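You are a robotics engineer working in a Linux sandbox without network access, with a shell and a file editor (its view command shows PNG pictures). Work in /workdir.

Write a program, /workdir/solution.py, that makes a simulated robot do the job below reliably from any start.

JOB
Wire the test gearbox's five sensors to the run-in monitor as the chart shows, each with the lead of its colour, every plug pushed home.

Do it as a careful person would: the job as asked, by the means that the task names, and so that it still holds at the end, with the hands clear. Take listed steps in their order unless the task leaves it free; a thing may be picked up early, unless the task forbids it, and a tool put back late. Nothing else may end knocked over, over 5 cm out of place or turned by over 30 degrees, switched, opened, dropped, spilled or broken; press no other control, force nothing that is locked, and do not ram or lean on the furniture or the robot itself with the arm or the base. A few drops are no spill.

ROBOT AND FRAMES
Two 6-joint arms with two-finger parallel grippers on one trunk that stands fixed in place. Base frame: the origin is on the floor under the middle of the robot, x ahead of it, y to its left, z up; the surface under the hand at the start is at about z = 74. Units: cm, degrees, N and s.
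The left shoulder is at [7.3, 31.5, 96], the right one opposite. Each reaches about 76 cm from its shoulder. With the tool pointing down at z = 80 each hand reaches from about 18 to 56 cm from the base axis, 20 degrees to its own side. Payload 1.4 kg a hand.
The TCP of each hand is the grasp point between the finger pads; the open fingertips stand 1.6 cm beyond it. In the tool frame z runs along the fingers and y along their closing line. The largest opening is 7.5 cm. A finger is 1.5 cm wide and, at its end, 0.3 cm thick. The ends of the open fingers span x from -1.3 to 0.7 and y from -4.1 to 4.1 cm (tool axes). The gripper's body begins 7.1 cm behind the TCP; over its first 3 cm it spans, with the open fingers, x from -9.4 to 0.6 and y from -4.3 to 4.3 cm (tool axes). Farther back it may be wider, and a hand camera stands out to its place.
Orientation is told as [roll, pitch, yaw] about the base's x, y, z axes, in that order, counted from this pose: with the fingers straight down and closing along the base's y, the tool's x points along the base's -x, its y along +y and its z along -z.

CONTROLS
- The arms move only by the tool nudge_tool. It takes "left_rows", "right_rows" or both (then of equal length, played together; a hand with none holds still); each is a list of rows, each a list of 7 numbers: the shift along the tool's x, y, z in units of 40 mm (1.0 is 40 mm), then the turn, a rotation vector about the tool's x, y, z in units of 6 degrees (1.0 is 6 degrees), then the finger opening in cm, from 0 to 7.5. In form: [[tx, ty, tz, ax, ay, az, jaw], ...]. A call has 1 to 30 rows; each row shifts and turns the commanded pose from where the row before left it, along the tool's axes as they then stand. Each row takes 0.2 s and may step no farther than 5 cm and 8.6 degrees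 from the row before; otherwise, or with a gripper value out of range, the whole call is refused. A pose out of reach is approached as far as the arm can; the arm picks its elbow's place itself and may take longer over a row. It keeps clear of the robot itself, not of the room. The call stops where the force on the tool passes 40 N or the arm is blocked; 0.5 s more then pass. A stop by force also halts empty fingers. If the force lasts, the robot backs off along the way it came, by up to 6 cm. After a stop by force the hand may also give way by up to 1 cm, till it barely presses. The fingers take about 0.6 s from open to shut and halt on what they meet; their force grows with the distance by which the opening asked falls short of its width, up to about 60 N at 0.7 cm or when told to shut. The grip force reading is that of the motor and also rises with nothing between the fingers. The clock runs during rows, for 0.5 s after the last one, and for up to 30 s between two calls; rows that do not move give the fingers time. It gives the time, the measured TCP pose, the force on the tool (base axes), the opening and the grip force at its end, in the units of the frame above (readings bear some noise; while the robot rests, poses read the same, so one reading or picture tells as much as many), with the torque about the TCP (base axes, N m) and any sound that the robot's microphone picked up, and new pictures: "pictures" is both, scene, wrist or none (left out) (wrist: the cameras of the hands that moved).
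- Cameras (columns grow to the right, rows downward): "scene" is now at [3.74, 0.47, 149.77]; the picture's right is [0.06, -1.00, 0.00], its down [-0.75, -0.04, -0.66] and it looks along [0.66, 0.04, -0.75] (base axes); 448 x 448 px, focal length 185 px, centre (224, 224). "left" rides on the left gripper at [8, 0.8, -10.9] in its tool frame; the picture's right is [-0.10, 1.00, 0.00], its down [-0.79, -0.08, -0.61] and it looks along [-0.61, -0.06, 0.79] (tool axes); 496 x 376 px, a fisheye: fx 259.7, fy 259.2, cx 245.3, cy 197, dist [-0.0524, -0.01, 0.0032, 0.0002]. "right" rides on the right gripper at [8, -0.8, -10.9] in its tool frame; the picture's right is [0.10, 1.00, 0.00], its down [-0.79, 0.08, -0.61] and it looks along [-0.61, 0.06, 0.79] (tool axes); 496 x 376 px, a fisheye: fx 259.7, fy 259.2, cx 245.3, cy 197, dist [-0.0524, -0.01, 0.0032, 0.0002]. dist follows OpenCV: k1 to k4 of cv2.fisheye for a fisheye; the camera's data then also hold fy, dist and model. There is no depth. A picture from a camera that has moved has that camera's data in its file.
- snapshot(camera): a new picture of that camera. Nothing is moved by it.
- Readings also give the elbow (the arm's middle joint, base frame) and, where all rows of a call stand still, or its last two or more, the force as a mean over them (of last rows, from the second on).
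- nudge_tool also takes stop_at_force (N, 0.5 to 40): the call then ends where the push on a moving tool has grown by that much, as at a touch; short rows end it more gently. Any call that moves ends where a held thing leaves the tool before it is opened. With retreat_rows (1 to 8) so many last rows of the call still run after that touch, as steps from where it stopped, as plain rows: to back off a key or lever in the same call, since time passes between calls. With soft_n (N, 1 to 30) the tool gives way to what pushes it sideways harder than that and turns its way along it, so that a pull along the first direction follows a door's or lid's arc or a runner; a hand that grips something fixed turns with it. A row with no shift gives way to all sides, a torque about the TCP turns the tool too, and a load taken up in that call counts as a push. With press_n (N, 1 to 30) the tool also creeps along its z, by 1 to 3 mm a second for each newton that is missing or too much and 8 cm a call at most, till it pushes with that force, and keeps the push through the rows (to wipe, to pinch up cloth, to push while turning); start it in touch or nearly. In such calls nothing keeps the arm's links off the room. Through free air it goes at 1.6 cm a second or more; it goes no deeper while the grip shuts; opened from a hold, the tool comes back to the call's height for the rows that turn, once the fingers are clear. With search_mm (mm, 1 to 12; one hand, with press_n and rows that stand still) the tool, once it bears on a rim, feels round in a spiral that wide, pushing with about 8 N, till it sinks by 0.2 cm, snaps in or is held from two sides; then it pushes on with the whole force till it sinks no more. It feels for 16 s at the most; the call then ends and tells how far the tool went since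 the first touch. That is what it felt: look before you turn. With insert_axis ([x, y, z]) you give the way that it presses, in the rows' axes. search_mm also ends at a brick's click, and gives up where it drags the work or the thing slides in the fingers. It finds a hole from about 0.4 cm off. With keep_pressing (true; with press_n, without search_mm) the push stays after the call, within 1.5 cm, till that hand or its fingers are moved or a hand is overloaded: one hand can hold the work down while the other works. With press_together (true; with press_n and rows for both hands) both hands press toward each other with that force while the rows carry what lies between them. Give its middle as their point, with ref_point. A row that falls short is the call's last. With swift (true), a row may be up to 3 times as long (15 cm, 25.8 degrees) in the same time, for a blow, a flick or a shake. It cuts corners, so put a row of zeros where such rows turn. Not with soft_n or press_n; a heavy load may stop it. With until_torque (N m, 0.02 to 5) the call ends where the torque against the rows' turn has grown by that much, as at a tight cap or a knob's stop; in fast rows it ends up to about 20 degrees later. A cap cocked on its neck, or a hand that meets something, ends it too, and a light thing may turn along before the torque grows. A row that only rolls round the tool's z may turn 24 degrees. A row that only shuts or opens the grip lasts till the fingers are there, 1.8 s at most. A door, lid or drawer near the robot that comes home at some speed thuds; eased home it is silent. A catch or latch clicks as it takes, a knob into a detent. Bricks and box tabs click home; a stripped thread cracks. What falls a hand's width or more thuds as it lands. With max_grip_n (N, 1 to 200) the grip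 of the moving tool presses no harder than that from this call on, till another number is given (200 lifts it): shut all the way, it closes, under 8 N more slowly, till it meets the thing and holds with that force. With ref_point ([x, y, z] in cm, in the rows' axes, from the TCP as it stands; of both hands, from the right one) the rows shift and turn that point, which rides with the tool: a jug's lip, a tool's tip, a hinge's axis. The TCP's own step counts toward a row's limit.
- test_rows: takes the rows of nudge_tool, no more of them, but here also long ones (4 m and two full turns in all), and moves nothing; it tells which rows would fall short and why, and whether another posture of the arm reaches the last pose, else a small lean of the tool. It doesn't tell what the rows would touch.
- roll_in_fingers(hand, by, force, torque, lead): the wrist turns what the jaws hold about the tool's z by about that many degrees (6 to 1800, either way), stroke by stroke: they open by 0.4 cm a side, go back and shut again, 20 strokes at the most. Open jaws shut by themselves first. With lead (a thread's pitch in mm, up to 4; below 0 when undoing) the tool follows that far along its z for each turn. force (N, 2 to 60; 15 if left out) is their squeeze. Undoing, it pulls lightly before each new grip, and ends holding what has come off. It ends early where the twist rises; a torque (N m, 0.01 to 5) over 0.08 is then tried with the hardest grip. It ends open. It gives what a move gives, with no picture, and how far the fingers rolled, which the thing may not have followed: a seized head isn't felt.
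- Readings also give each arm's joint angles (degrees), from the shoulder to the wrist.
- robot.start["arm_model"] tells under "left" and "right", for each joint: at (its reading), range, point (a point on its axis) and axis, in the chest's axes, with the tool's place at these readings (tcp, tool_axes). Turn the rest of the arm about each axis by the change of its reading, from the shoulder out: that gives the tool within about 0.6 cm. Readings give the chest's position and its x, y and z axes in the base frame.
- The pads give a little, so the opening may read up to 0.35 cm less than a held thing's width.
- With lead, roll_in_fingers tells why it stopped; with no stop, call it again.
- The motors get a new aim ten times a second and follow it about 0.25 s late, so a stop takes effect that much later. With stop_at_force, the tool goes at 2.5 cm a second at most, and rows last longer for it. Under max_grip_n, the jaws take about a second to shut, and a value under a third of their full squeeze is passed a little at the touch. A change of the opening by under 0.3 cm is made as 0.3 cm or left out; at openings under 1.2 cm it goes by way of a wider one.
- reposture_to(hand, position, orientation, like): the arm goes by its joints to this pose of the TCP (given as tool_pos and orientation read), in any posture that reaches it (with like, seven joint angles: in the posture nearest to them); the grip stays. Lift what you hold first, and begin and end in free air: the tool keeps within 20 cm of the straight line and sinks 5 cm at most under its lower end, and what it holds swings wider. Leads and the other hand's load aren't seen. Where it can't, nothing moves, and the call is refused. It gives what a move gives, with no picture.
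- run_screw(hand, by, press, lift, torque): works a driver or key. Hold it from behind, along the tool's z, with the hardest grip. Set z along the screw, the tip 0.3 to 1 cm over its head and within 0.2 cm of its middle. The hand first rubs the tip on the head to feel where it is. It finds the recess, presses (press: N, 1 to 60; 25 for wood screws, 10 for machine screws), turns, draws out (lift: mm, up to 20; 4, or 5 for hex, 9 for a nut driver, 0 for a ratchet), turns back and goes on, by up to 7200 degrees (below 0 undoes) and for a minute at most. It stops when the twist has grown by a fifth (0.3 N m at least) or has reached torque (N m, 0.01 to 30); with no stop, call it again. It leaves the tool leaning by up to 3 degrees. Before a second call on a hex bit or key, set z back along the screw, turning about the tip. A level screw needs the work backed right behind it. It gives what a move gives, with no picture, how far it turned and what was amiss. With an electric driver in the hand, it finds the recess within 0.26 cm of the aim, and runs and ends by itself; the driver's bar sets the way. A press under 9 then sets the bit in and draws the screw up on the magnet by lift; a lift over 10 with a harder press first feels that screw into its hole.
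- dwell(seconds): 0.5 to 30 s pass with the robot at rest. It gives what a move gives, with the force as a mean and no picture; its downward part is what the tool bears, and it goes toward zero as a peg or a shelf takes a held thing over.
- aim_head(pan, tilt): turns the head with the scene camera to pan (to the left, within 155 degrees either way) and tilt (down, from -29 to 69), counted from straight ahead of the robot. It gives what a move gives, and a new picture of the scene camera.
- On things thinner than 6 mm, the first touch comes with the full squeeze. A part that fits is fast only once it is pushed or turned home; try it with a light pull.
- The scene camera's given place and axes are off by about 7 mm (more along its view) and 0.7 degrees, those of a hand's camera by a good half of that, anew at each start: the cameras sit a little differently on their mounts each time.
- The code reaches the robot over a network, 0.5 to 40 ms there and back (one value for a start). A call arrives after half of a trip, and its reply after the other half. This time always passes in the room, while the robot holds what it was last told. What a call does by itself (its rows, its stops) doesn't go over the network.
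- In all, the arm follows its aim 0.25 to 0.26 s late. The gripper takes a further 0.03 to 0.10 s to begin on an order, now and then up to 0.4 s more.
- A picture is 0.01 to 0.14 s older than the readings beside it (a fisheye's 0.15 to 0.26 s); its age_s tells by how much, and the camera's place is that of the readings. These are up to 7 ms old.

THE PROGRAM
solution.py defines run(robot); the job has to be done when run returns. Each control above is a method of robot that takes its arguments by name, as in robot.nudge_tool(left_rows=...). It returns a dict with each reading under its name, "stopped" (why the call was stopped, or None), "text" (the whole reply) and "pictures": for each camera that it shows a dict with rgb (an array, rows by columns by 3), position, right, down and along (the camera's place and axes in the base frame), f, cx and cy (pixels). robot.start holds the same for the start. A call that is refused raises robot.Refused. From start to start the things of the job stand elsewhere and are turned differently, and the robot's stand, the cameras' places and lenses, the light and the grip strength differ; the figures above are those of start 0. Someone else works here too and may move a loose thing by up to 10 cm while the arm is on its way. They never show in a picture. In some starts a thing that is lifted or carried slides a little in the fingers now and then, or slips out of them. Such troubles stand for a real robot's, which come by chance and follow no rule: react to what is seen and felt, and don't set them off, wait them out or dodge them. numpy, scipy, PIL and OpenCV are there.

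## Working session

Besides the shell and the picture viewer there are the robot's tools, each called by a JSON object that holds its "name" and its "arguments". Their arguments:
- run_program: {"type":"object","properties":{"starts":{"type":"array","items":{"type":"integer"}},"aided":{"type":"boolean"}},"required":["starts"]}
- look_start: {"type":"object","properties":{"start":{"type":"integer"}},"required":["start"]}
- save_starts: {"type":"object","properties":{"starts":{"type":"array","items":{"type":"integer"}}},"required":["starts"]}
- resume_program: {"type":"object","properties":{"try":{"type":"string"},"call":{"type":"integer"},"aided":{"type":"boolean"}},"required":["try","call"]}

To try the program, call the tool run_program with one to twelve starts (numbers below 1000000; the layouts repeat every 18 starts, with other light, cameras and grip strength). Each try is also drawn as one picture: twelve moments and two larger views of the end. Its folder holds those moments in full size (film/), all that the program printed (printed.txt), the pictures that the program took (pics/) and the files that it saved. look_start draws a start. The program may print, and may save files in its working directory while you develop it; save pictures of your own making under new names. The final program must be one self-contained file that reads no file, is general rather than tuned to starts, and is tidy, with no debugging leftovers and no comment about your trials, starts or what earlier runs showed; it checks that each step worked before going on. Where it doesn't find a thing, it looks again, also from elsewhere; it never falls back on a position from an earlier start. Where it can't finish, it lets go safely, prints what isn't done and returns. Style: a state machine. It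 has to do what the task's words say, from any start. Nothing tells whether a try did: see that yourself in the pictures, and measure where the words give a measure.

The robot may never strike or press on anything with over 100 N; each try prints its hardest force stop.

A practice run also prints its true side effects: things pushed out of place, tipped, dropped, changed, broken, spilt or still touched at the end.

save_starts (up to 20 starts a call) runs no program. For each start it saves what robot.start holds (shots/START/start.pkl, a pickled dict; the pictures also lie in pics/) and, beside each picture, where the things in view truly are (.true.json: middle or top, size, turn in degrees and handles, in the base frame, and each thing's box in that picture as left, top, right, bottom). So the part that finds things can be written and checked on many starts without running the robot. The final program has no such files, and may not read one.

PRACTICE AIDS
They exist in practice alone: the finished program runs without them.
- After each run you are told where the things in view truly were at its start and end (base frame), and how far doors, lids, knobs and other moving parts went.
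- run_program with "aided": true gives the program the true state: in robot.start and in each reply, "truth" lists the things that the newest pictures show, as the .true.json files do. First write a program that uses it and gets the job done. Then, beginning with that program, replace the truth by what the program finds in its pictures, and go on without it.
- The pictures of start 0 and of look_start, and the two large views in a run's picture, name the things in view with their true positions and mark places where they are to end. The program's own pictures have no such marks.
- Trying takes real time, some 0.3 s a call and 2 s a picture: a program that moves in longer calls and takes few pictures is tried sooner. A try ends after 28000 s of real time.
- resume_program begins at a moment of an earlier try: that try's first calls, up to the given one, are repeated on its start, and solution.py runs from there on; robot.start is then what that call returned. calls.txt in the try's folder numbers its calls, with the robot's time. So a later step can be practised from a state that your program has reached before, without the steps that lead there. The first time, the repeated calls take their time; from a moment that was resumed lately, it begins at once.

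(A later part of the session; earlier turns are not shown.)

```bash
cd /workdir; cat src/e_bench.py; cat exp/drive.py dev.py
```

```text
# ---------------------------------------------------------------- what lies where, and where the hand fits

GRIP_TILT = 45.0
GRIP_Z = BENCH_Z + 1.6
YAW_RANGE = 85.0


def outline_points(corners, count=5):
    pairs = np.array(list(itertools.combinations(np.asarray(corners, float), 2)))
    shares = np.linspace(0, 1, count)[:, None, None]
    return (pairs[:, 0] * shares + pairs[:, 1] * (1 - shares)).reshape(-1, 3)


HAND_POINTS = np.vstack([
    outline_points([*box_points([0.5, -2.2, 1.55], [0.6, 2.2, 1.55]), *box_points([-9.4, -4.3, -7.1], [0.6, 4.3, -7.1])]),
    outline_points(box_points([-9.4, -5.0, -10.1], [0.6, 5.0, -7.1])),
    outline_points(box_points([-7.8, -3.5, -22.0], [-0.8, 3.5, -10.1])),
    box_points([6.7, -2.1, -12.2], [9.3, 2.1, -9.6])])


def grip_pose(plug, forward, mismatch=0.0):
    """The tool's pose on a lying plug, with the pin away from the hand (forward) or toward it."""
    yaw = heading_of(plug) + mismatch + (0.0 if forward else 180.0)
    position = plug[:3, 3] - rot([0, 0, yaw]) @ [0.75 if forward else 0.2, 0, 0] + [0, 0, GRIP_Z - PLUG_Z]
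    return tool_pose(position, GRIP_TILT, yaw)


def hover_pose(grip):
    return shifted(grip, np.array([0, 0, 7.0]) + 2.0 * np.r_[grip[:2, 0], 0])


HELD_FORWARD = inverse(grip_pose(np.eye(4), True))


class Bench:
    """The loose plugs as last seen, the filled sockets, and a map of the leads on the bench."""

    CELL = 0.5

    def __init__(self, calibration):
        self.calibration = calibration
        self.loose = {colour: [] for colour in COLOURS}
        self.filled = {}
        width, height = ((BENCH_HIGH - BENCH_LOW) / self.CELL).astype(int)
        self.cells = grid([*BENCH_LOW, 0.4], [self.CELL, 0, 0], [0, self.CELL, 0], width, height)
        self.leads = {colour: np.zeros((height, width), np.float32) for colour in COLOURS}

    @property
    def stand(self):
        return self.calibration.stand()

    def empty_sockets(self):
        return [socket for socket in range(10) if socket not in self.filled]

    def seated_pose(self, socket, depth=0.0, roll=0.0):
        """A plug in line with a socket, `depth` cm beyond home."""
        return self.stand @ frame([depth - PLUG_COLLAR, SOCKET_Y[socket], SOCKET_HEIGHT], rot([roll, 0, 0]))

    def solids(self):
        plugs = [box_points([-4.5, SOCKET_Y[socket] - 0.9, 4.1], [0, SOCKET_Y[socket] + 0.9, 5.9])
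                 for socket in self.filled]
        return [MONITOR, SENSOR_ROW, GEARBOX, *plugs]

    def clearance(self, tool):
        """The distance between the hand and the nearest solid thing."""
        points = apply(inverse(self.stand) @ tool, HAND_POINTS)
        return min(np.maximum(box.min(0) - points, points - box.max(0)).max(1).min() for box in self.solids())

    def note(self, sight, colours):
        """Take in what a view shows of the leads, and of the plugs of these colours."""
        for box in self.solids():
            sight.hide(apply(self.stand, box))
        points = apply(self.stand, self.cells)
        rays = points - sight.view.pose[:3, 3]
        distance = np.linalg.norm(rays, axis=-1)
        near = (distance < 42.0) & (-rays[..., 2] > 0.45 * distance)
        for colour in COLOURS:
            own, shown = sight.from_above(points, colour)
            self.leads[colour] = np.where(near & (shown > 0.8), own, self.leads[colour])
        found = {}
        for colour in colours:
            found[colour] = [pose for fit, _, pose in sight.plugs(colour, self.stand) if fit > 0.58][:2]
        return found

    def clutter(self, colour, pose, along, across):
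        """The area (square cm) of other leads within a soft-edged patch round a pose."""
        local = apply(inverse(pose) @ self.stand, self.cells)
        weight = np.exp(-(local[..., 0] / along) ** 4 - (local[..., 1] / across) ** 2)
        return sum((weight * self.leads[other]).sum() for other in COLOURS if other != colour) * self.CELL ** 2

    def on_top(self, point, margin):
        local = apply(inverse(self.stand), point)[:2]
        return bool(np.all(local > BENCH_LOW + margin) and np.all(local < BENCH_HIGH - margin))

    def plan_grip(self, arm, plug, forward, most=24.0):
        """The tool's pose for taking a plug and how much it is turned against the plug; None if there is none."""
        for mismatch in sorted(np.arange(-most, most + 1, 6.0), key=abs):
            grip = grip_pose(plug, forward, mismatch)
            if abs(wrap(heading_of(grip) + 180.0 - arm.bearing(grip[:3, 3]))) > YAW_RANGE + 15.0:
                continue
            if all(self.clearance(pose) > 0.3 and arm.posture(pose, 2.0) is not None
                   for pose in (grip, hover_pose(grip))):
                return grip, abs(mismatch)
        return None

    def plan_roll(self, arm, socket):
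        """How far a plug is to be rolled for the arm to push it into a socket; None if it is out of reach."""
        for roll in (0.0, 10.0, 20.0, 30.0, 36.0):
            poses = [self.seated_pose(socket, depth, -arm.side * roll) @ inverse(HELD_FORWARD) for depth in (1.5, -7.0)]
            if all(arm.posture(pose, 4.0) is not None for pose in poses):
                return -arm.side * roll
        return None

    def plan_spot(self, colour, carrier, taker, sockets=(None,)):
        """Where to lay a dangling plug so that `taker` can grip it forward while the lead runs to one of `sockets`.

        Gives the cost, the plug's pose and the socket; None if there is no such place.
        """
        options = []
        for x, y, way in itertools.product((-12.0, -9.0, -6.0), np.arange(-48.0, 57.0, 2.0), (1.0, -1.0)):
            spot = self.stand @ level_pose([x, y, PLUG_HALF[2]], np.degrees(np.arctan2(25.0 * way, x + 14.0)))
            spare = YAW_RANGE - abs(wrap(heading_of(spot) - taker.bearing(spot[:3, 3])))
            if spare < 0.0 or (x > -7.0 and -30.0 < y < 41.0):
                continue
            cost = 0.5 * self.clutter(colour, spot, 6.0, 4.0) + (max(0.0, 40.0 - spare) / 15.0) ** 2
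            cost += 0.5 * (x < -11.0) + max(0.0, y - 52.0, -44.0 - y) / 3.0
            cost += sum(3.0 * np.exp(-((way * (y - SOCKET_Y[socket]) - 4.0) / 11.0) ** 4) for socket in self.filled)
            for socket in sockets:
                if socket is None:
                    reach = -carrier.side * 18.0 if way == carrier.side else carrier.side * 52.0
                    length = way * (spot[1, 3] - reach)
                    options.append((cost + (max(0.0, 46.0 - length) / 7.0) ** 2, spot, socket))
                else:
                    length = way * (y - SOCKET_Y[socket])
                    options.append((cost + (max(0.0, 38.0 - length) / 8.0) ** 2 + max(0.0, length - 44.0) ** 2 / 9.0,
                                    spot, socket))
        for cost, spot, socket in sorted(options, key=lambda option: option[0])[:120]:
            if (carrier.posture(hang_pose(carrier, spot[:3, 3], True), 2.0) is not None
                    and all(self.plan_grip(taker, shifted(spot, offset), True, 0.0) is not None
                            for offset in ([2.0, 0, 0], 3.0 * spot[:3, 0]))):
                return cost, spot, socket
        return None


def hang_pose(arm, place, forward, lower=0.0):
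    """The tool's pose when the far plug of the lead that it holds dangles over `place`, or `lower` cm below that."""
    height = (BENCH_Z + 71.0 if forward else BENCH_Z + 63.0) - lower
    tilt = np.interp(height - BENCH_Z, [25.0, 45.0, 63.0, 71.0], [45.0, 68.0, 100.0, 118.0])
    offset = rot([0, 0, arm.bearing(place)]) @ [1.5 if forward else -6.0, 0, 0]
    return arm.facing([place[0] + offset[0], place[1] + offset[1], height], tilt)
from core import *
import core
from dev import *
def fmt(o):
    if isinstance(o,np.ndarray) and o.shape==(4,4): return f'<{o[0,3]:.1f},{o[1,3]:.1f},{o[2,3]:.2f},{heading_of(o):.0f}>'
    if isinstance(o,dict): return '{'+' '.join(f'{k}:{fmt(v)}' for k,v in o.items() if not(isinstance(v,list) and not v))+'}'
    if isinstance(o,(list,tuple)): return '['+','.join(fmt(v) for v in o)+']'
    if isinstance(o,(float,np.floating)): return f'{o:.2f}'
    return str(o)
FILM=os.path.exists('/workdir/FILM')
def log(self,*w):
    r=self.robot; s=f'{r.n} '+' '.join(fmt(x) for x in w)
    if FILM and w[0] in('hung','over spot','laid','set down','released','entered','aim'): r.snapshot(camera='scene')
    if r.truth and self.colour and w[0] in ('hung','over spot','laid','set down','released','aim','entered','low'):
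        s+='  T '+' '.join(f"{t['centre']}/{t['yaw']-90:.0f}/{t.get('tilt')}" for t in plugs(r,self.colour))
    print(s,flush=True)
Job.log=log
def drive(robot,ck=None,until=None):
    if ck: r=Tap(robot,int(os.path.basename(ck)[:4])); job=load('/workdir/runs/'+ck,r)
    else:
        r=Tap(robot); job=Job(r)
        if FILM: r.aim_head(pan=0,tilt=55)
    while job.state and not (until and until(job)):
        save(r,job,job.state); job.step()
    print('END',job.state,job.bench.filled)
"""Development harness: logs calls, saves checkpoints."""
import pickle, copyreg, io, os, cv2, numpy as np, time, sys
np.set_printoptions(precision=2,suppress=True,linewidth=200)
def pack(r):
    if not isinstance(r,dict) or not r.get('pictures'): return r
    r=dict(r); r['pictures']={k:dict(p,rgb=cv2.imencode('.png',p['rgb'])[1].tobytes()) for k,p in r['pictures'].items()}
    return r
def unpack(r):
    if not isinstance(r,dict) or not r.get('pictures'): return r
    r=dict(r); r['pictures']={k:dict(p,rgb=cv2.imdecode(np.frombuffer(p['rgb'],np.uint8),1)) for k,p in r['pictures'].items()}
    return r
class Tap:
    def __init__(self,robot,n=0):
        self._r=robot; self.n=n; self.start=robot.start; self.Refused=robot.Refused; self.truth=robot.start.get('truth')
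        self._f=open('log.pkl','wb'); pickle.dump((n,'start',{},pack(robot.start)),self._f)
    def __getattr__(self,name):
        if name.startswith('_'): raise AttributeError(name)
        f=getattr(self._r,name)
        def call(**kw):
            self.n+=1
            try: r=f(**kw)
            except self.Refused as e:
                pickle.dump((self.n,name,kw,str(e)),self._f); self._f.flush(); raise
            if r.get('truth'): self.truth=r['truth']
            pickle.dump((self.n,name,kw,pack(r)),self._f); self._f.flush()
            return r
        return call
class Refused(Exception): pass
class Replay:
    """Feeds logged replies."""
    Refused=Refused
    def __init__(self,folder,n=0):
        self.log={e[0]:e for e in read_log(folder)}; self.n=n; self.start=unpack(self.log[min(self.log)][3]); self.truth=None
    def __getattr__(self,name):
        if name.startswith('_'): raise AttributeError(name)
        def call(**kw):
            self.n+=1
            if self.n not in self.log: raise EOFError
            n,nm,k,r=self.log[self.n]
            if nm!=name: raise EOFError(f'call {n}: logged {nm}, asked {name}')
            if isinstance(r,str): raise Refused(r)
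            if r.get('truth'): self.truth=r['truth']
            return unpack(r)
        return call
def read_log(folder):
    out=[]
    with open(os.path.join(folder,'log.pkl'),'rb') as f:
        while True:
            try: out.append(pickle.load(f))
            except Exception: return out
class _P(pickle.Pickler):
    def persistent_id(self,o): return 'robot' if isinstance(o,(Tap,Replay)) else None
def save(tap,state,name=''):
    os.makedirs('ck',exist_ok=True)
    with open(f'ck/{tap.n:04d}{"_"+name if name else ""}.pkl','wb') as f: _P(f).dump(state)
def load(path,tap):
    class U(pickle.Unpickler):
        def persistent_load(self,p): return tap
    return U(open(path,'rb')).load()
def plugs(tap,colour):
    out=[]
    for t in tap.truth or []:
        if t['name']==colour+' plug': out.append(t)
    return out
def show(tag,a,goal=None):
    t=a.tool(); s=f'{a.robot.n} {tag} pos {t[:3,3]} w {a.width} F {a.force}'
    from core import rotvec
    if goal is not None: s+=f' err {t[:3,3]-goal[:3,3]} {rotvec(t[:3,:3]@goal[:3,:3].T)}'
    print(s)
def tr(tap,colour): print('   ',[(t['centre'],t['yaw']-90,t.get('tilt')) for t in plugs(tap,colour)])
def notes(a): return [l for l in a.reply['text'].split('\n') if not l.startswith(('left','right','time','chest','head','stops so'))]
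```

```bash
cd /workdir; cat src/g_job.py
```

```text
# ---------------------------------------------------------------- the job

class Job:
    """A state machine: each state is a method that does one step, checks it and names the next state."""

    def __init__(self, robot):
        self.robot = robot
        self.calibration = Calibration()
        self.arms = [Arm(robot, hand, self.calibration) for hand in HANDS]
        self.bench = Bench(self.calibration)
        self.chart = {}
        self.colour = None
        self.state = "read_chart"

    def step(self):
        self.state = getattr(self, self.state)()

    def log(self, *words):
        pass

    # -- helpers

    def use(self, arm):
        """Make this arm the working one, with the other out of its way."""
        if arm is not self.arm:
            self.rest(self.arm)
        self.arm = arm

    def rise(self, arm, jaw=None):
        """Waypoints that take the hand straight up to the height at which it travels."""
        tool = arm.tool()
        up = shifted(tool, [0, 0, max(0.0, BENCH_Z + 11.0 - tool[2, 3])])
        return [up] if up[2, 3] > tool[2, 3] + 0.5 and arm.posture(up) is not None else []

    def rest(self, arm):
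        arm.glide(*self.rise(arm), arm.facing([27.0, arm.side * 44.0, BENCH_Z + 22.0], 20.0))

    def survey(self, arm, y, colours, x=-14.0):
        """Look down at a stretch of the bench; gives the plugs of these colours that are seen."""
        place = apply(self.bench.stand, [x, y, 17.0])
        tilt = next((t for t in (10.0, 20.0, 30.0, 40.0) if arm.posture(arm.facing(place, t), 2.0) is not None), None)
        if tilt is None:
            return {colour: [] for colour in colours}
        arm.glide(*self.rise(arm), tool_pose(place, tilt, 0.0) if tilt < 25.0 else arm.facing(place, tilt), jaw=1.5)
        found = self.bench.note(Sight(arm.look()), colours)
        self.log("survey", y, found)
        return found

    def wirer(self, colour):
        """The arm that is to plug in a lead: the one beside it, if that reaches both sockets."""
        plugs = self.bench.loose[colour]
        side = np.mean([plug[1, 3] for plug in plugs]) if plugs else 0.0
        for arm in sorted(self.arms, key=lambda arm: -arm.side * side):
            if all(self.bench.plan_roll(arm, socket) is not None for socket in self.open_sockets(colour)):
                return arm
        return None

    def open_sockets(self, colour):
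        return [socket for socket in self.chart[colour] if socket not in self.bench.filled]

    # -- states

    def read_chart(self):
        self.chart = {"yellow": (0, 7), "red": (1, 6), "blue": (2, 8), "green": (3, 5), "white": (4, 9)}
        self.calibration.values[-3:] = [48.5, 0, 0]
        for arm in self.arms:
            arm.take_over(tool_pose([33.0, arm.side * 38.0, 93.0], 20.0))
        return "calibrate"

    def calibrate(self):
        for arm in self.arms:
            seen = 0
            for x, y, z, tilt, yaw in ((38, 16, 87, 55, 0), (40, 2, 84, 55, 0), (38, 20, 88, 55, -40),
                                       (36, 8, 88, 50, 20), (40, 26, 84, 55, 0)):
                arm.glide(tool_pose([x, arm.side * y, z], tilt, arm.side * yaw))
                least = 7 if not seen and arm is self.arms[0] else 3
                seen += bool(register(arm, arm.look(), 1.0 if seen else 4.5, least))
            for y in (22.0, 12.0, 30.0):
                arm.glide(tool_pose([34.0, arm.side * y, 84.0]))
                if register_fingers(arm, arm.look()):
                    break
            self.log("calibrated", arm.hand, seen, y, self.calibration.values[-3:])
            for y in ((34.0, 52.0) if arm.side > 0 else (-24.0, -42.0)):
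                for colour, plugs in self.survey(arm, y, COLOURS).items():
                    self.merge(colour, plugs)
            self.rest(arm)
        return "choose_lead"

    def merge(self, colour, plugs):
        old = [p for p in self.bench.loose[colour] if all(separation(p, q)[0] > 2.2 for q in plugs)]
        self.bench.loose[colour] = (plugs + old)[:len(self.open_sockets(colour))]

    def choose_lead(self):
        """Next comes a lead that has to change hands, else the one with the best place to lay it out."""
        options = []
        for colour in COLOURS:
            if self.open_sockets(colour):
                arm, plugs = self.wirer(colour), self.bench.loose[colour]
                plan = self.bench.plan_spot(colour, arm, arm, self.open_sockets(colour))
                passes = bool(plugs) and plugs[0][1, 3] * arm.side < -10.0
                options.append(((plan[0] if plan else 50.0) - 100.0 * passes + 20.0 * (not plugs), colour))
        if not options:
            return "finish"
        self.colour = min(options)[1]
        self.hand_for_lead = self.wirer(self.colour)
        self.expected = [plug[:3, 3] for plug in self.bench.loose[self.colour]]
        self.log("lead", self.colour, self.hand_for_lead.hand, options)
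        return "find_plug"

    def find_plug(self):
        """Look for the lead's loose plugs, first where they should be, and choose one and a grip for it."""
        colour, wirer = self.colour, self.hand_for_lead
        expected = [apply(inverse(self.bench.stand), place)[1] for place in self.expected]
        places = [np.clip(y + 5.0 * np.sign(20.0 - abs(y)) * np.sign(y), -44.0, 52.0) for y in expected[:1]]
        places += sorted((52.0, 36.0, 20.0, 4.0, -12.0, -28.0, -44.0), key=lambda y: abs(y - (expected + [0.0])[0]))
        self.bench.loose[colour] = []
        for y in places:
            self.use(wirer if y * wirer.side > -14.0 else self.arms[wirer.side > 0])
            self.merge(colour, self.survey(self.arm, y, [colour])[colour])
            options = []
            for plug, arm, forward in itertools.product(self.bench.loose[colour], self.arms, (True, False)):
                plan = self.bench.plan_grip(arm, plug, forward)
                if plan:
                    cost = plan[1] / 12.0 + self.bench.clutter(colour, plug, 2.5, 2.0)
                    cost += max(0.0, 3.0 - self.bench.clearance(plan[0])) / 2.0 + 2.0 * (arm is not self.arm)
                    options.append((cost + 10.0 * (not forward or arm is not wirer), plug, arm, forward))
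            if options:
                _, self.plug, arm, self.forward = min(options, key=lambda option: option[0])
                others = [p[:3, 3] for p in self.bench.loose[colour] if p is not self.plug]
                others += [p for p in self.expected[1:]] + [self.plug[:3, 3]]
                self.partner = others[0]
                self.use(arm)
                return "take_plug"
        return "finish"

    def take_plug(self):
        arm, colour, plug = self.arm, self.colour, self.plug
        for _ in range(3):
            plan = self.bench.plan_grip(arm, plug, self.forward, 30.0)
            if plan is None:
                return "find_plug"
            jaw = 3.4 + 0.03 * plan[1]
            hover = hover_pose(plan[0])
            arm.glide(shifted(hover, [0, 0, 3.0]), hover, jaw=jaw)
            above = Sight(arm.look())
            fit, _, seen = above.plug_near(colour, plug[:3, 3])
            self.log("hover", seen, fit, plan[1])
            if fit < 0.45:
                return "find_plug"
            distance, angle = separation(seen, plug)
            plug = seen
            if distance < 1.5 and angle < 15.0:
                break
        plan = self.bench.plan_grip(arm, plug, self.forward, 30.0)
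        if plan is None:
            return "find_plug"
        grip = plan[0]
        arm.move(shifted(grip, [0, 0, 2.5]), shifted(grip, [0, 0, 0.7]), step=1.5)
        low = Sight(arm.look())
        plug, share = fit_outline([above, low], colour, lambda v: plug @ frame(v[:3], rot([0, 0, v[3]])),
                                  [0.4, 0.3, 0.3, 3.0])
        self.log("low", plug, share)
        grip = grip_pose(plug, self.forward, wrap(heading_of(grip) - heading_of(grip_pose(plug, self.forward))))
        arm.move(grip)
        arm.settle(grip, slack=(0.15, 0.15, 0.08), lean=2.5, tries=3)
        before = arm.tool()
        arm.grip(0.0)
        self.held = inverse(before) @ plug
        if self.forward:
            self.held = frame([self.held[0, 3], 0.0, self.held[2, 3]], HELD_FORWARD[:3, :3])
            self.held[:3, :3] = rot([0, np.degrees(np.arcsin((before @ self.held)[2, 0])), 0]) @ self.held[:3, :3]
        self.log("gripped", arm.width, before[:3, 3] - grip[:3, 3], apply(HELD_FORWARD.copy(), [0, 0, 0]), self.held[:3, 3])
        arm.look()
        if not 1.2 < arm.width < 1.7:
            arm.grip(3.4)
            return "find_plug"
        if len(self.open_sockets(colour)) == 2:
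            return "lay_out"
        self.socket = self.open_sockets(colour)[0]
        return "aim"

    def lay_out(self):
        """Lift the lead till its other plug dangles, and lay that where it can be gripped forward."""
        arm, colour, forward, wirer = self.arm, self.colour, self.forward, self.hand_for_lead
        ready = forward and arm is wirer
        _, spot, self.socket = self.bench.plan_spot(colour, arm, wirer, self.open_sockets(colour) if ready else (None,))
        self.log("spot", spot, self.socket)
        tool, place = arm.tool(), spot[:3, 3]
        over = np.array([np.clip(self.partner[0], 38.0, 46.0), arm.side * np.clip(arm.side * self.partner[1], 0.0, 54.0), 0])
        between = (over + tool[:3, 3]) / 2
        arm.glide(shifted(tool, [0, 0, 8.0]), arm.facing([*between[:2], BENCH_Z + 36.0], 55.0), hang_pose(arm, over, forward))
        self.log("hung")
        arm.glide(hang_pose(arm, place, forward), step=2.0)
        self.log("over spot")
        way = np.sign(spot[1, 0])
        end_y = self.bench.seated_pose(self.socket)[1, 3] if ready else arm.side * np.clip(arm.side * (place[1] - way * 48.0), -18.0, 52.0)
        strip = apply(self.bench.stand, [-13.0, 0, 0])[0]
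        length = abs(end_y - place[1])
        poses = [hang_pose(arm, place, forward, 5.0)]
        for along, lower in ((12.0, 13.0), (25.0, 26.0)):
            poses.append(hang_pose(arm, place - spot[:3, 0] * min(along, length), forward, lower))
        arm.glide(*poses, step=2.5)
        self.log("laid")
        self.expected = [place]
        if ready:
            return "aim"
        end = np.array([strip, end_y, BENCH_Z + 3.5])
        turn = np.clip(wrap(way * 90.0 + 180.0 * forward - arm.bearing(end)), -70.0, 70.0)
        for share in (1.0, 0.7, 0.4, 0.0):
            pose = arm.facing(end, GRIP_TILT, share * turn)
            if arm.posture(pose, 2.0) is not None and arm.posture(shifted(pose, [0, 0, 14.0]), 2.0) is not None and self.bench.clearance(pose) > 0.5:
                break
        arm.glide(shifted(pose, [0, 0, 14.0]), pose, step=3.0)
        arm.grip(4.0)
        self.expected.append(end)
        self.log("set down")
        return "find_plug"

    def aim(self):
        """Bring the pin before its socket and see the hole."""
        arm, bench, socket = self.arm, self.bench, self.socket
        self.roll = bench.plan_roll(arm, socket)
        tool = arm.tool()
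        view_pose = bench.seated_pose(socket, -7.0, self.roll) @ frame([0, 0, -1.0]) @ inverse(self.held)
        way = [shifted(tool, [0, 0, 9.0])] if tool[2, 3] < BENCH_Z + 8.0 else []
        above = shifted(view_pose, [-1.5, 0, 9.0])
        arm.glide(*way, *([above] if arm.posture(above) is not None else []), view_pose, step=3.0)
        view = arm.look()
        self.log("aim", register(arm, view, 1.0, 1, bench.empty_sockets()), arm.width)
        self.offset = np.zeros(3)
        self.tries = 0
        return "enter"

    def depth(self):
        """How far the held plug is beyond home."""
        return (inverse(self.bench.seated_pose(self.socket)) @ self.arm.tool() @ self.held)[0, 3]

    def press(self, depths, forces):
        """Go through these depths in line with the socket, pushing with these forces."""
        arm, path, loads = self.arm, [], []
        angles, axis = arm.angles(), self.bench.stand[:3, 0]
        for depth, force in zip(depths, forces):
            pose = shifted(self.bench.seated_pose(self.socket, depth, self.roll), self.offset) @ inverse(self.held)
            angles = arm.chain.solve(pose, angles, exact=False)
            path.append(angles)
            loads.append(arm.strain(angles, self.held[:3, 3], force * axis))
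        return arm.follow(path, loads=loads)

    def enter(self):
        arm = self.arm
        mouth = PLUG_COLLAR - PLUG_TIP
        pose = shifted(self.bench.seated_pose(self.socket, mouth - 0.6, self.roll), self.offset) @ inverse(self.held)
        tip = apply(self.held, [PLUG_TIP, 0, 0])
        arm.move(pose, step=1.5)
        arm.settle(pose, tip, slack=(0.3, 0.07, 0.07), lean=1.5)
        self.log("before", apply(arm.tool(), tip) - apply(pose, tip))
        self.press([mouth - 0.3, mouth, mouth + 0.3, mouth + 0.6, mouth + 0.9, mouth + 1.2], [0, 1, 3, 5, 7, 8])
        self.log("entered", self.depth() - mouth, apply(arm.tool(), tip) - apply(pose, tip), arm.force)
        if self.depth() - mouth > 0.65:
            return "push"
        self.press([mouth, mouth - 0.5, mouth - 1.0], [3, 0, 0])
        self.tries += 1
        offsets = [(0, 0.25), (0, -0.25), (0.25, 0), (-0.25, 0), (0, 0.5), (0, -0.5)]
        if self.tries > len(offsets):
            return "finish"
        self.offset = np.array([0, *offsets[self.tries - 1]])
        return "enter"

    def push(self):
        arm = self.arm
        start = self.depth()
        forces = [10, 14, 18, 22, 25, 28, 30, 30, 30, 30, 30, 24, 16, 8, 2, 0]
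        stopped = self.press(np.interp(range(16), [0, 6], [start, 0.0]), forces)
        self.log("pushed", self.depth(), stopped, arm.force)
        arm.grip(3.0)
        tool = arm.tool()
        arm.move(shifted(tool, [-0.5, 0, 2.5]), shifted(tool, [-2.0, 0, 8.0]), step=2.0)
        view = arm.look()
        self.bench.filled[self.socket] = self.colour
        self.log("released", register(arm, view, 1.0, 1, self.bench.empty_sockets()))
        return "find_plug" if self.open_sockets(self.colour) else "choose_lead"

    def finish(self):
        return None
```

```bash
cd /workdir; ls runs; ls runs/021_start0 runs/021_start0/ck; cat runs/021_start0/printed.txt; cat film.py mont.py zoom.py
```

```text
002_start1
003_start0
004_start0
005_start0
006_start0
006_start12
006_start4
007_start0
008_start0
009_start0
010_start0
011_start0
012_start0
013_start0
014_start0
015_start0
016_start0
017_start0
018_start0
019_start0
019_start2
020_start2
021_start0
runs/021_start0:
calls.txt
ck
film
film.png
log.pkl
pics
printed.txt
solution.py

runs/021_start0/ck:
0001_read_chart.pkl
0003_calibrate.pkl
0053_choose_lead.pkl
0053_find_plug.pkl
0056_take_plug.pkl
0069_lay_out.pkl
0078_find_plug.pkl
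0081_take_plug.pkl
0093_lay_out.pkl
0100_aim.pkl
0104_enter.pkl
0113_push.pkl
0119_find_plug.pkl
0122_take_plug.pkl
0144_aim.pkl
0149_enter.pkl
0158_push.pkl
21 calibrated left 5 22.00 [48.46 -3.32 -0.6 ]
24 survey 34.00 {red:[<50.0,46.3,74.75,174>,<50.3,51.1,74.75,174>] green:[<37.8,39.4,74.75,160>,<36.2,34.9,74.75,160>] white:[<39.0,59.6,74.75,177>,<38.9,54.8,74.75,177>]}
27 survey 52.00 {red:[<50.2,46.7,74.75,176>] green:[<37.5,39.8,74.75,160>,<35.8,35.4,74.75,161>] white:[<38.7,60.0,74.75,177>,<38.5,55.2,74.75,176>]}
46 calibrated right 5 22.00 [48.14 -3.34 -1.04]
49 survey -24.00 {yellow:[<38.7,-28.5,74.75,-170>,<39.5,-33.2,74.75,-171>] blue:[<35.1,-46.6,74.75,163>,<36.6,-42.2,74.75,162>]}
52 survey -42.00 {yellow:[<39.1,-34.0,74.75,-172>,<38.3,-29.4,74.75,-173>] blue:[<34.9,-47.5,74.75,161>,<36.4,-43.0,74.75,161>]}
53 lead white left [[1.94,yellow],[0.09,red],[0.80,blue],[0.60,green],[0.09,white]]
56 survey 52.00 {white:[<38.6,59.9,74.75,176>,<38.4,55.1,74.75,176>]}
59 hover <38.9,60.2,74.75,176> 0.73 0.00
62 low <38.8,60.2,74.77,176> 0.71  T [36.5, 59.9, 74.7]/-182/90 [36.3, 55.1, 74.7]/-182/90
67 gripped 1.40 [0.06 0.07 0.12] [0.07 0.   1.13] [ 0.58 -0.09  0.79]
69 spot <39.2,0.8,74.75,-80> None
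70 hung  T [32.5, 50.5, 134.4]/-143/36 [43.5, 60.1, 82.9]/42/4
72 over spot  T [34.2, 4.1, 133.6]/-221/37 [35.8, -5.1, 81.1]/-46/5
74 laid  T [26.6, 26.4, 109.7]/-188/75 [42.0, 6.1, 74.7]/-6/90
77 set down  T [34.1, 48.0, 74.7]/85/90 [43.6, 6.8, 74.7]/-263/90
81 survey 9.00 {white:[<43.7,7.7,74.75,-84>]}
84 hover <43.7,7.7,74.75,-84> 0.74 6.00
87 low <43.7,7.6,74.82,-83> 0.78  T [43.6, 6.8, 74.7]/-263/90
91 gripped 1.40 [-0.01  0.09  0.07] [0.07 0.   1.13] [0.04 0.   1.25]
93 spot <40.1,48.8,74.75,78> 4
95 hung  T [35.9, 52.4, 82.9]/54/23 [40.9, 51.2, 145.7]/-150/161
97 over spot  T [40.3, 51.7, 82.7]/49/22 [43.3, 50.9, 145.5]/-152/161
99 laid  T [35.6, 43.5, 75.0]/-50/80 [38.4, 23.4, 118.6]/-190/113
103 aim [4,3,5,2,6,1,7,0,8] 1.40  T [40.5, 6.2, 77.7]/-181/89
111 before [-0.33 -0.05  0.03]
112 entered 1.45 [2.05 0.15 0.25] [-8.   2.1 -1.2]  T [46.2, 6.0, 79.0]/-181/90
114 pushed 0.09 None [-2.4  2.  -0.3]
118 released [3,2,1,5,0,6,7]  T [48.0, 6.0, 79.0]/-180/90
122 survey 47.02 {white:[<36.9,42.3,74.75,125>]}
125 hover <36.1,43.3,74.75,-56> 0.76 18.00
129 hover <36.8,41.8,74.75,122> 0.71 0.00
133 hover <36.2,43.3,74.75,-54> 0.74 18.00
137 low <36.5,42.6,75.07,-55> 0.71  T [35.7, 43.7, 74.8]/9/79
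142 gripped 1.40 [-0.09  0.04 -0.08] [0.07 0.   1.13] [-0.05  0.    1.13]
148 aim [5,6,7,9] 1.37  T [37.6, -23.9, 77.3]/-44/105 [48.0, 6.0, 79.0]/-180/90
156 before [ 0.19 -0.   -0.1 ]
157 entered 1.85 [2.45 0.32 1.38] [-10.1   4.9   1.5]  T [43.5, -23.9, 79.4]/-39/104 [48.0, 6.0, 79.0]/-180/90
159 pushed -1.04 stopped in row 9 (left hand): the arm was blocked; the commanded pose is now the measured one [-6.5  5.  -0.1]
163 released [6,7,8]  T [42.3, -22.2, 75.1]/58/73 [48.0, 6.0, 79.0]/-180/90
END choose_lead {4: 'white', 9: 'white'}
# film.py run [first]: scene pictures (cropped) in order
import sys,glob,cv2,numpy as np,os
fs=sorted(glob.glob(f'runs/{sys.argv[1]}/pics/*scene.png'))
lo=int(sys.argv[2]) if len(sys.argv)>2 else 1; hi=int(sys.argv[3]) if len(sys.argv)>3 else 9999
NC=int(os.environ.get("NC",3)); ims=[]; Y0,Y1,SC=eval(os.environ.get("CR","135,305,2.1"))
for f in fs:
    n=int(os.path.basename(f).split('_')[0])
    if not lo<=n<=hi: continue
    im=cv2.resize(cv2.imread(f)[Y0:Y1,74:374],None,fx=SC,fy=SC,interpolation=cv2.INTER_CUBIC); cv2.putText(im,str(n),(3,14),0,.5,(0,255,255)); ims.append(im)
while len(ims)%NC: ims.append(0*ims[0])
cv2.imwrite('v/m.png',np.vstack([np.hstack(ims[i:i+NC]) for i in range(0,len(ims),NC)]))
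import sys, cv2, numpy as np, glob, os
# usage: mont.py out cols scale files...
out,cols,sc=sys.argv[1],int(sys.argv[2]),float(sys.argv[3])
ims=[]
for f in sys.argv[4:]:
    im=cv2.imread(f)
    if im.shape[0]==376: im=im[::-1,::-1]
    else: im=cv2.resize(im[60:400],(496,376))
    im=cv2.resize(im,None,fx=sc,fy=sc,interpolation=cv2.INTER_CUBIC)
    cv2.putText(im,os.path.basename(f)[:-4],(3,14),0,0.5,(0,255,255),1)
    ims.append(im)
while len(ims)%cols: ims.append(np.zeros_like(ims[0]))
cv2.imwrite(out,np.vstack([np.hstack(ims[i:i+cols]) for i in range(0,len(ims),cols)]))
import sys,cv2,numpy as np
# zoom.py scale cols file:x:y:half ...   (x,y in the upright picture)
sc=int(sys.argv[1]); cols=int(sys.argv[2]); ims=[]
for s in sys.argv[3:]:
    f,x,y,h=s.split(':'); x,y,h=int(x),int(y),int(h); im=cv2.imread(f)
    if im.shape[0]==376: im=im[::-1,::-1]
    im=cv2.getRectSubPix(np.ascontiguousarray(im),(2*h,2*h),(x-.5,y-.5)); im=(255*(im/255.)**.7).astype(np.uint8)
    ims.append(cv2.resize(im,None,fx=sc,fy=sc,interpolation=cv2.INTER_CUBIC))
while len(ims)%cols: ims.append(np.zeros_like(ims[0]))
cv2.imwrite('v/m.png',np.vstack([np.hstack(ims[i:i+cols]) for i in range(0,len(ims),cols)]))
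```

View /workdir/start0/pics/000_scene.png

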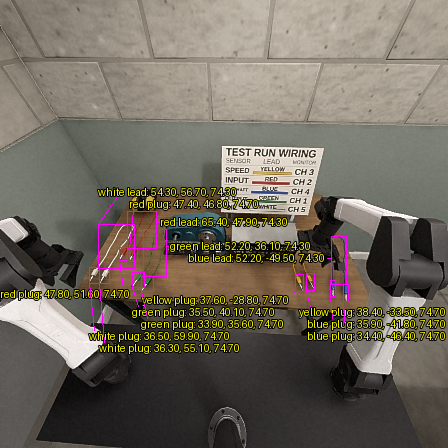

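```bash
cd /workdir; CR=60,305,1.6 NC=4 python3 film.py 021_start0; ls runs/021_start0/pics | grep png | tr '\n' ' '
```

```text
000_left.png 000_right.png 000_scene.png 001_scene.png 007_left.png 010_left.png 014_left.png 018_left.png 021_left.png 025_left.png 028_left.png 032_left.png 037_right.png 040_right.png 044_right.png 048_right.png 051_right.png 055_right.png 058_right.png 062_right.png 067_left.png 071_left.png 074_left.png 083_left.png 085_scene.png 088_scene.png 090_scene.png 094_scene.png 098_left.png 102_left.png 105_left.png 112_left.png 116_scene.png 118_scene.png 120_scene.png 123_left.png 124_scene.png 134_scene.png 140_left.png 141_scene.png 144_left.png 148_left.png 153_left.png 157_left.png 162_left.png 170_left.png 175_left.png 176_scene.png 185_scene.png 190_left.png 191_scene.png 
```

View /workdir/v/m.png

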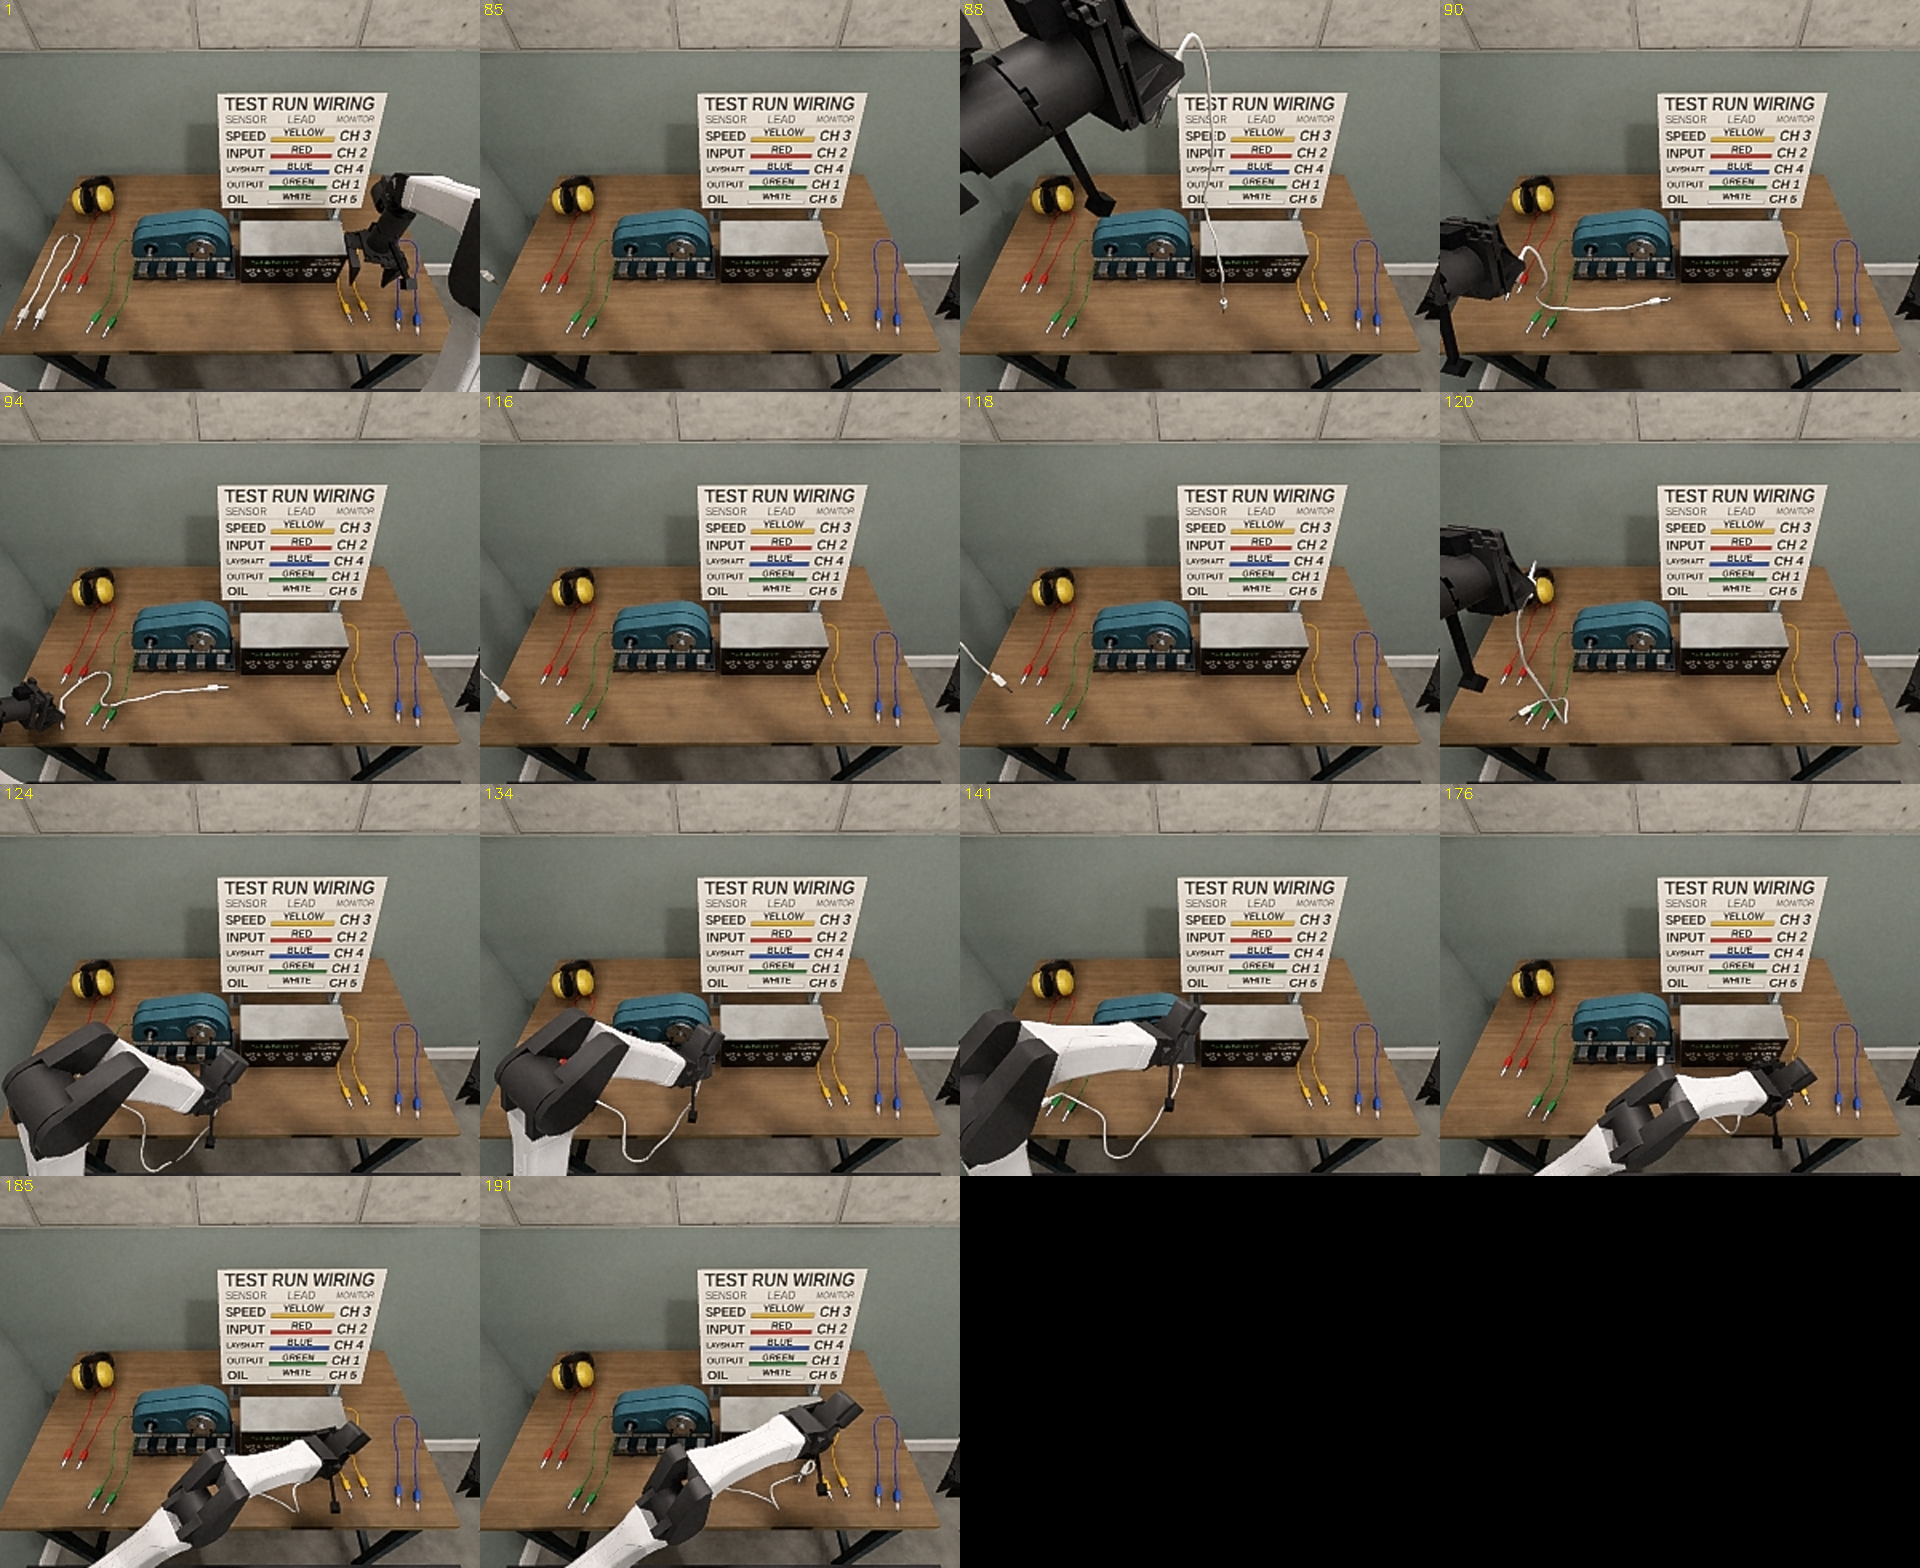

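View /workdir/runs/021_start0/film.png

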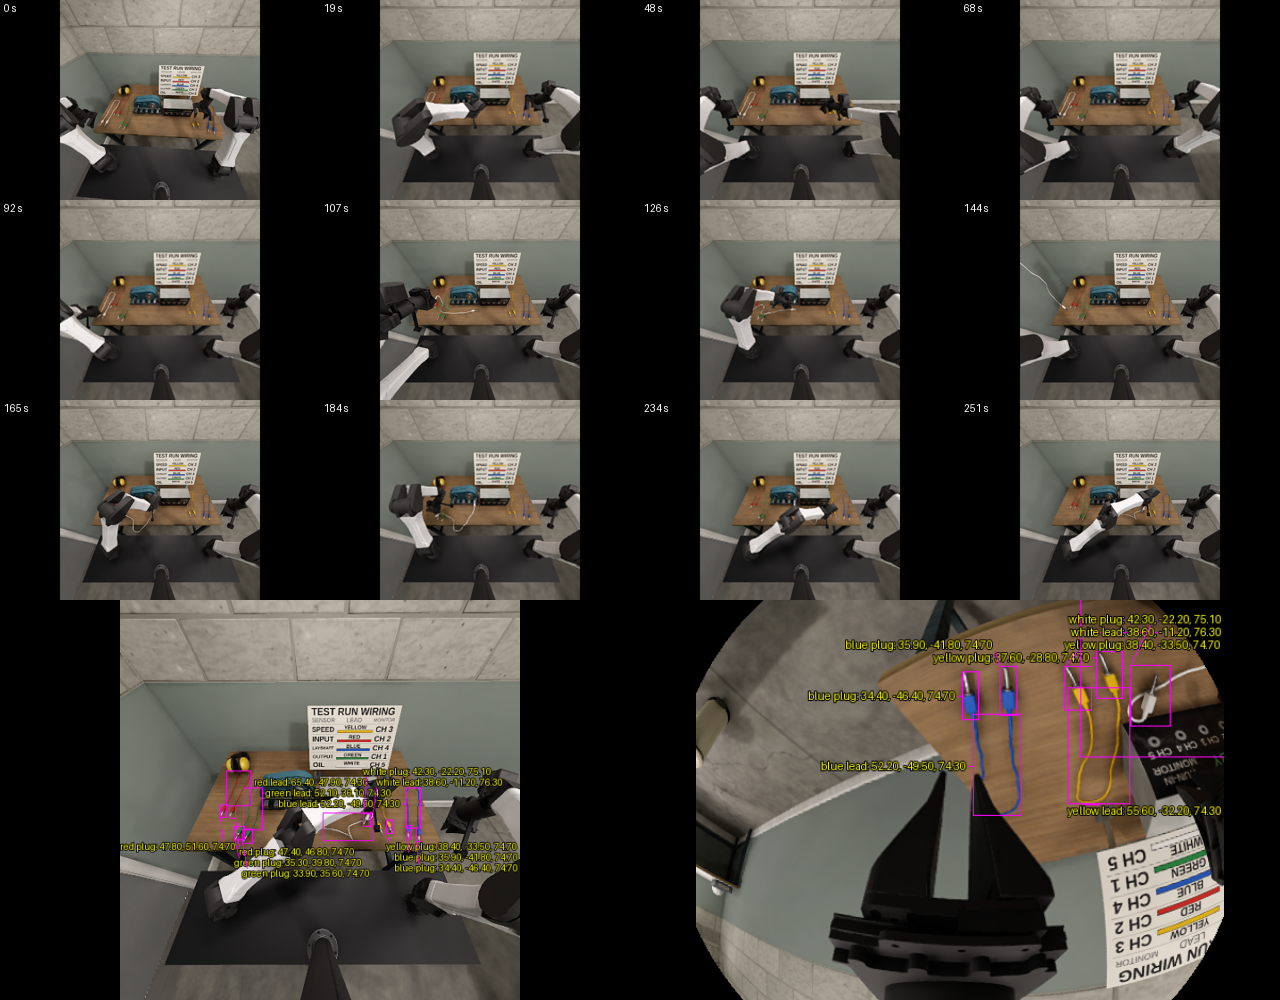

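```bash
cd /workdir; P=runs/021_start0/pics; python3 mont.py v/m.png 4 1.0 $P/144_left.png $P/148_left.png $P/153_left.png $P/157_left.png $P/162_left.png $P/112_left.png $P/123_left.png $P/140_left.png; cat shots/0/pics/000_scene.true.json | head -c 2500
```

```text
{"time_s": 0.0, "things": [{"name": "yellow lead", "centre": [55.6, -32.2, 74.3], "corners": [[66.3, -37.1, 74.2], [67.4, -32.1, 74.2], [41.5, -28.1, 74.7], [42.3, -32.8, 74.7]], "top_z": 74.7}, {"name": "yellow plug", "centre": [37.6, -28.8, 74.7], "size": [1.5, 1.5, 6.0], "yaw": -81.0, "tilt": 90, "foot_top_z": [74.0, 75.5], "box": [295, 274, 303, 291]}, {"name": "yellow plug", "centre": [38.4, -33.5, 74.7], "size": [1.5, 1.5, 6.0], "yaw": -81.0, "tilt": 90, "foot_top_z": [74.0, 75.5], "box": [306, 273, 314, 290]}, {"name": "red lead", "centre": [65.4, 47.9, 74.3], "corners": [[77.1, 45.2, 74.2], [77.5, 49.3, 74.2], [51.8, 51.3, 74.7], [51.4, 46.5, 74.7]], "top_z": 74.7, "box": [127, 211, 156, 248]}, {"name": "red plug", "centre": [47.8, 51.6, 74.7], "size": [1.5, 1.5, 6.0], "yaw": -94.0, "tilt": 90, "foot_top_z": [74.0, 75.5], "box": [119, 247, 127, 260]}, {"name": "red plug", "centre": [47.4, 46.8, 74.7], "size": [1.5, 1.5, 6.0], "yaw": -94.0, "tilt": 90, "foot_top_z": [74.0, 75.5], "box": [129, 248, 137, 261]}, {"name": "blue lead", "centre": [52.2, -49.5, 74.3], "corners": [[62.8, -55.4, 74.2], [63.7, -51.1, 74.2], [39.7, -43.0, 74.7], [38.2, -47.6, 74.7]], "top_z": 74.7, "box": [331, 236, 346, 284]}, {"name": "blue plug", "centre": [35.9, -41.8, 74.7], "size": [1.5, 1.5, 6.0], "yaw": -108.0, "tilt": 90, "foot_top_z": [74.0, 75.5], "box": [330, 280, 335, 296]}, {"name": "blue plug", "centre": [34.4, -46.4, 74.7], "size": [1.5, 1.5, 6.0], "yaw": -108.0, "tilt": 90, "foot_top_z": [74.0, 75.5], "box": [343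, 284, 348, 301]}, {"name": "green lead", "centre": [52.2, 36.1, 74.3], "corners": [[37.7, 34.3, 74.7], [63.7, 34.4, 74.2], [64.1, 39.0, 74.2], [39.2, 38.8, 74.7]], "top_z": 74.7, "box": [143, 229, 166, 276]}, {"name": "green plug", "centre": [35.5, 40.1, 74.7], "size": [1.5, 1.5, 6.0], "yaw": -109.0, "tilt": 90, "foot_top_z": [74.0, 75.5], "box": [132, 272, 144, 287]}, {"name": "green plug", "centre": [33.9, 35.6, 74.7], "size": [1.5, 1.5, 6.0], "yaw": -109.0, "tilt": 90, "foot_top_z": [74.0, 75.5], "box": [141, 276, 153, 291]}, {"name": "white lead", "centre": [54.3, 56.7, 74.3], "corners": [[40.3, 54.9, 74.7], [65.9, 54.0, 74.2], [65.8, 59.0, 74.2], [40.5, 59.7, 74.7]], "top_z": 74.7, "box": [98, 224, 134, 268]}, {"name": "white plug", "centre": [36.5, 59.9, 74.7], "size": [1.5, 1.5, 6.0], "yaw": -92.0, "tilt": 90, "foot_top_z": [74.0, 75.5], "box": [89, 267, 99, 283]}, {"name": "white plug", "centre": [36.3, 55.1, 74.7], "size": [1.5, 1.5, 6.0], "y
```

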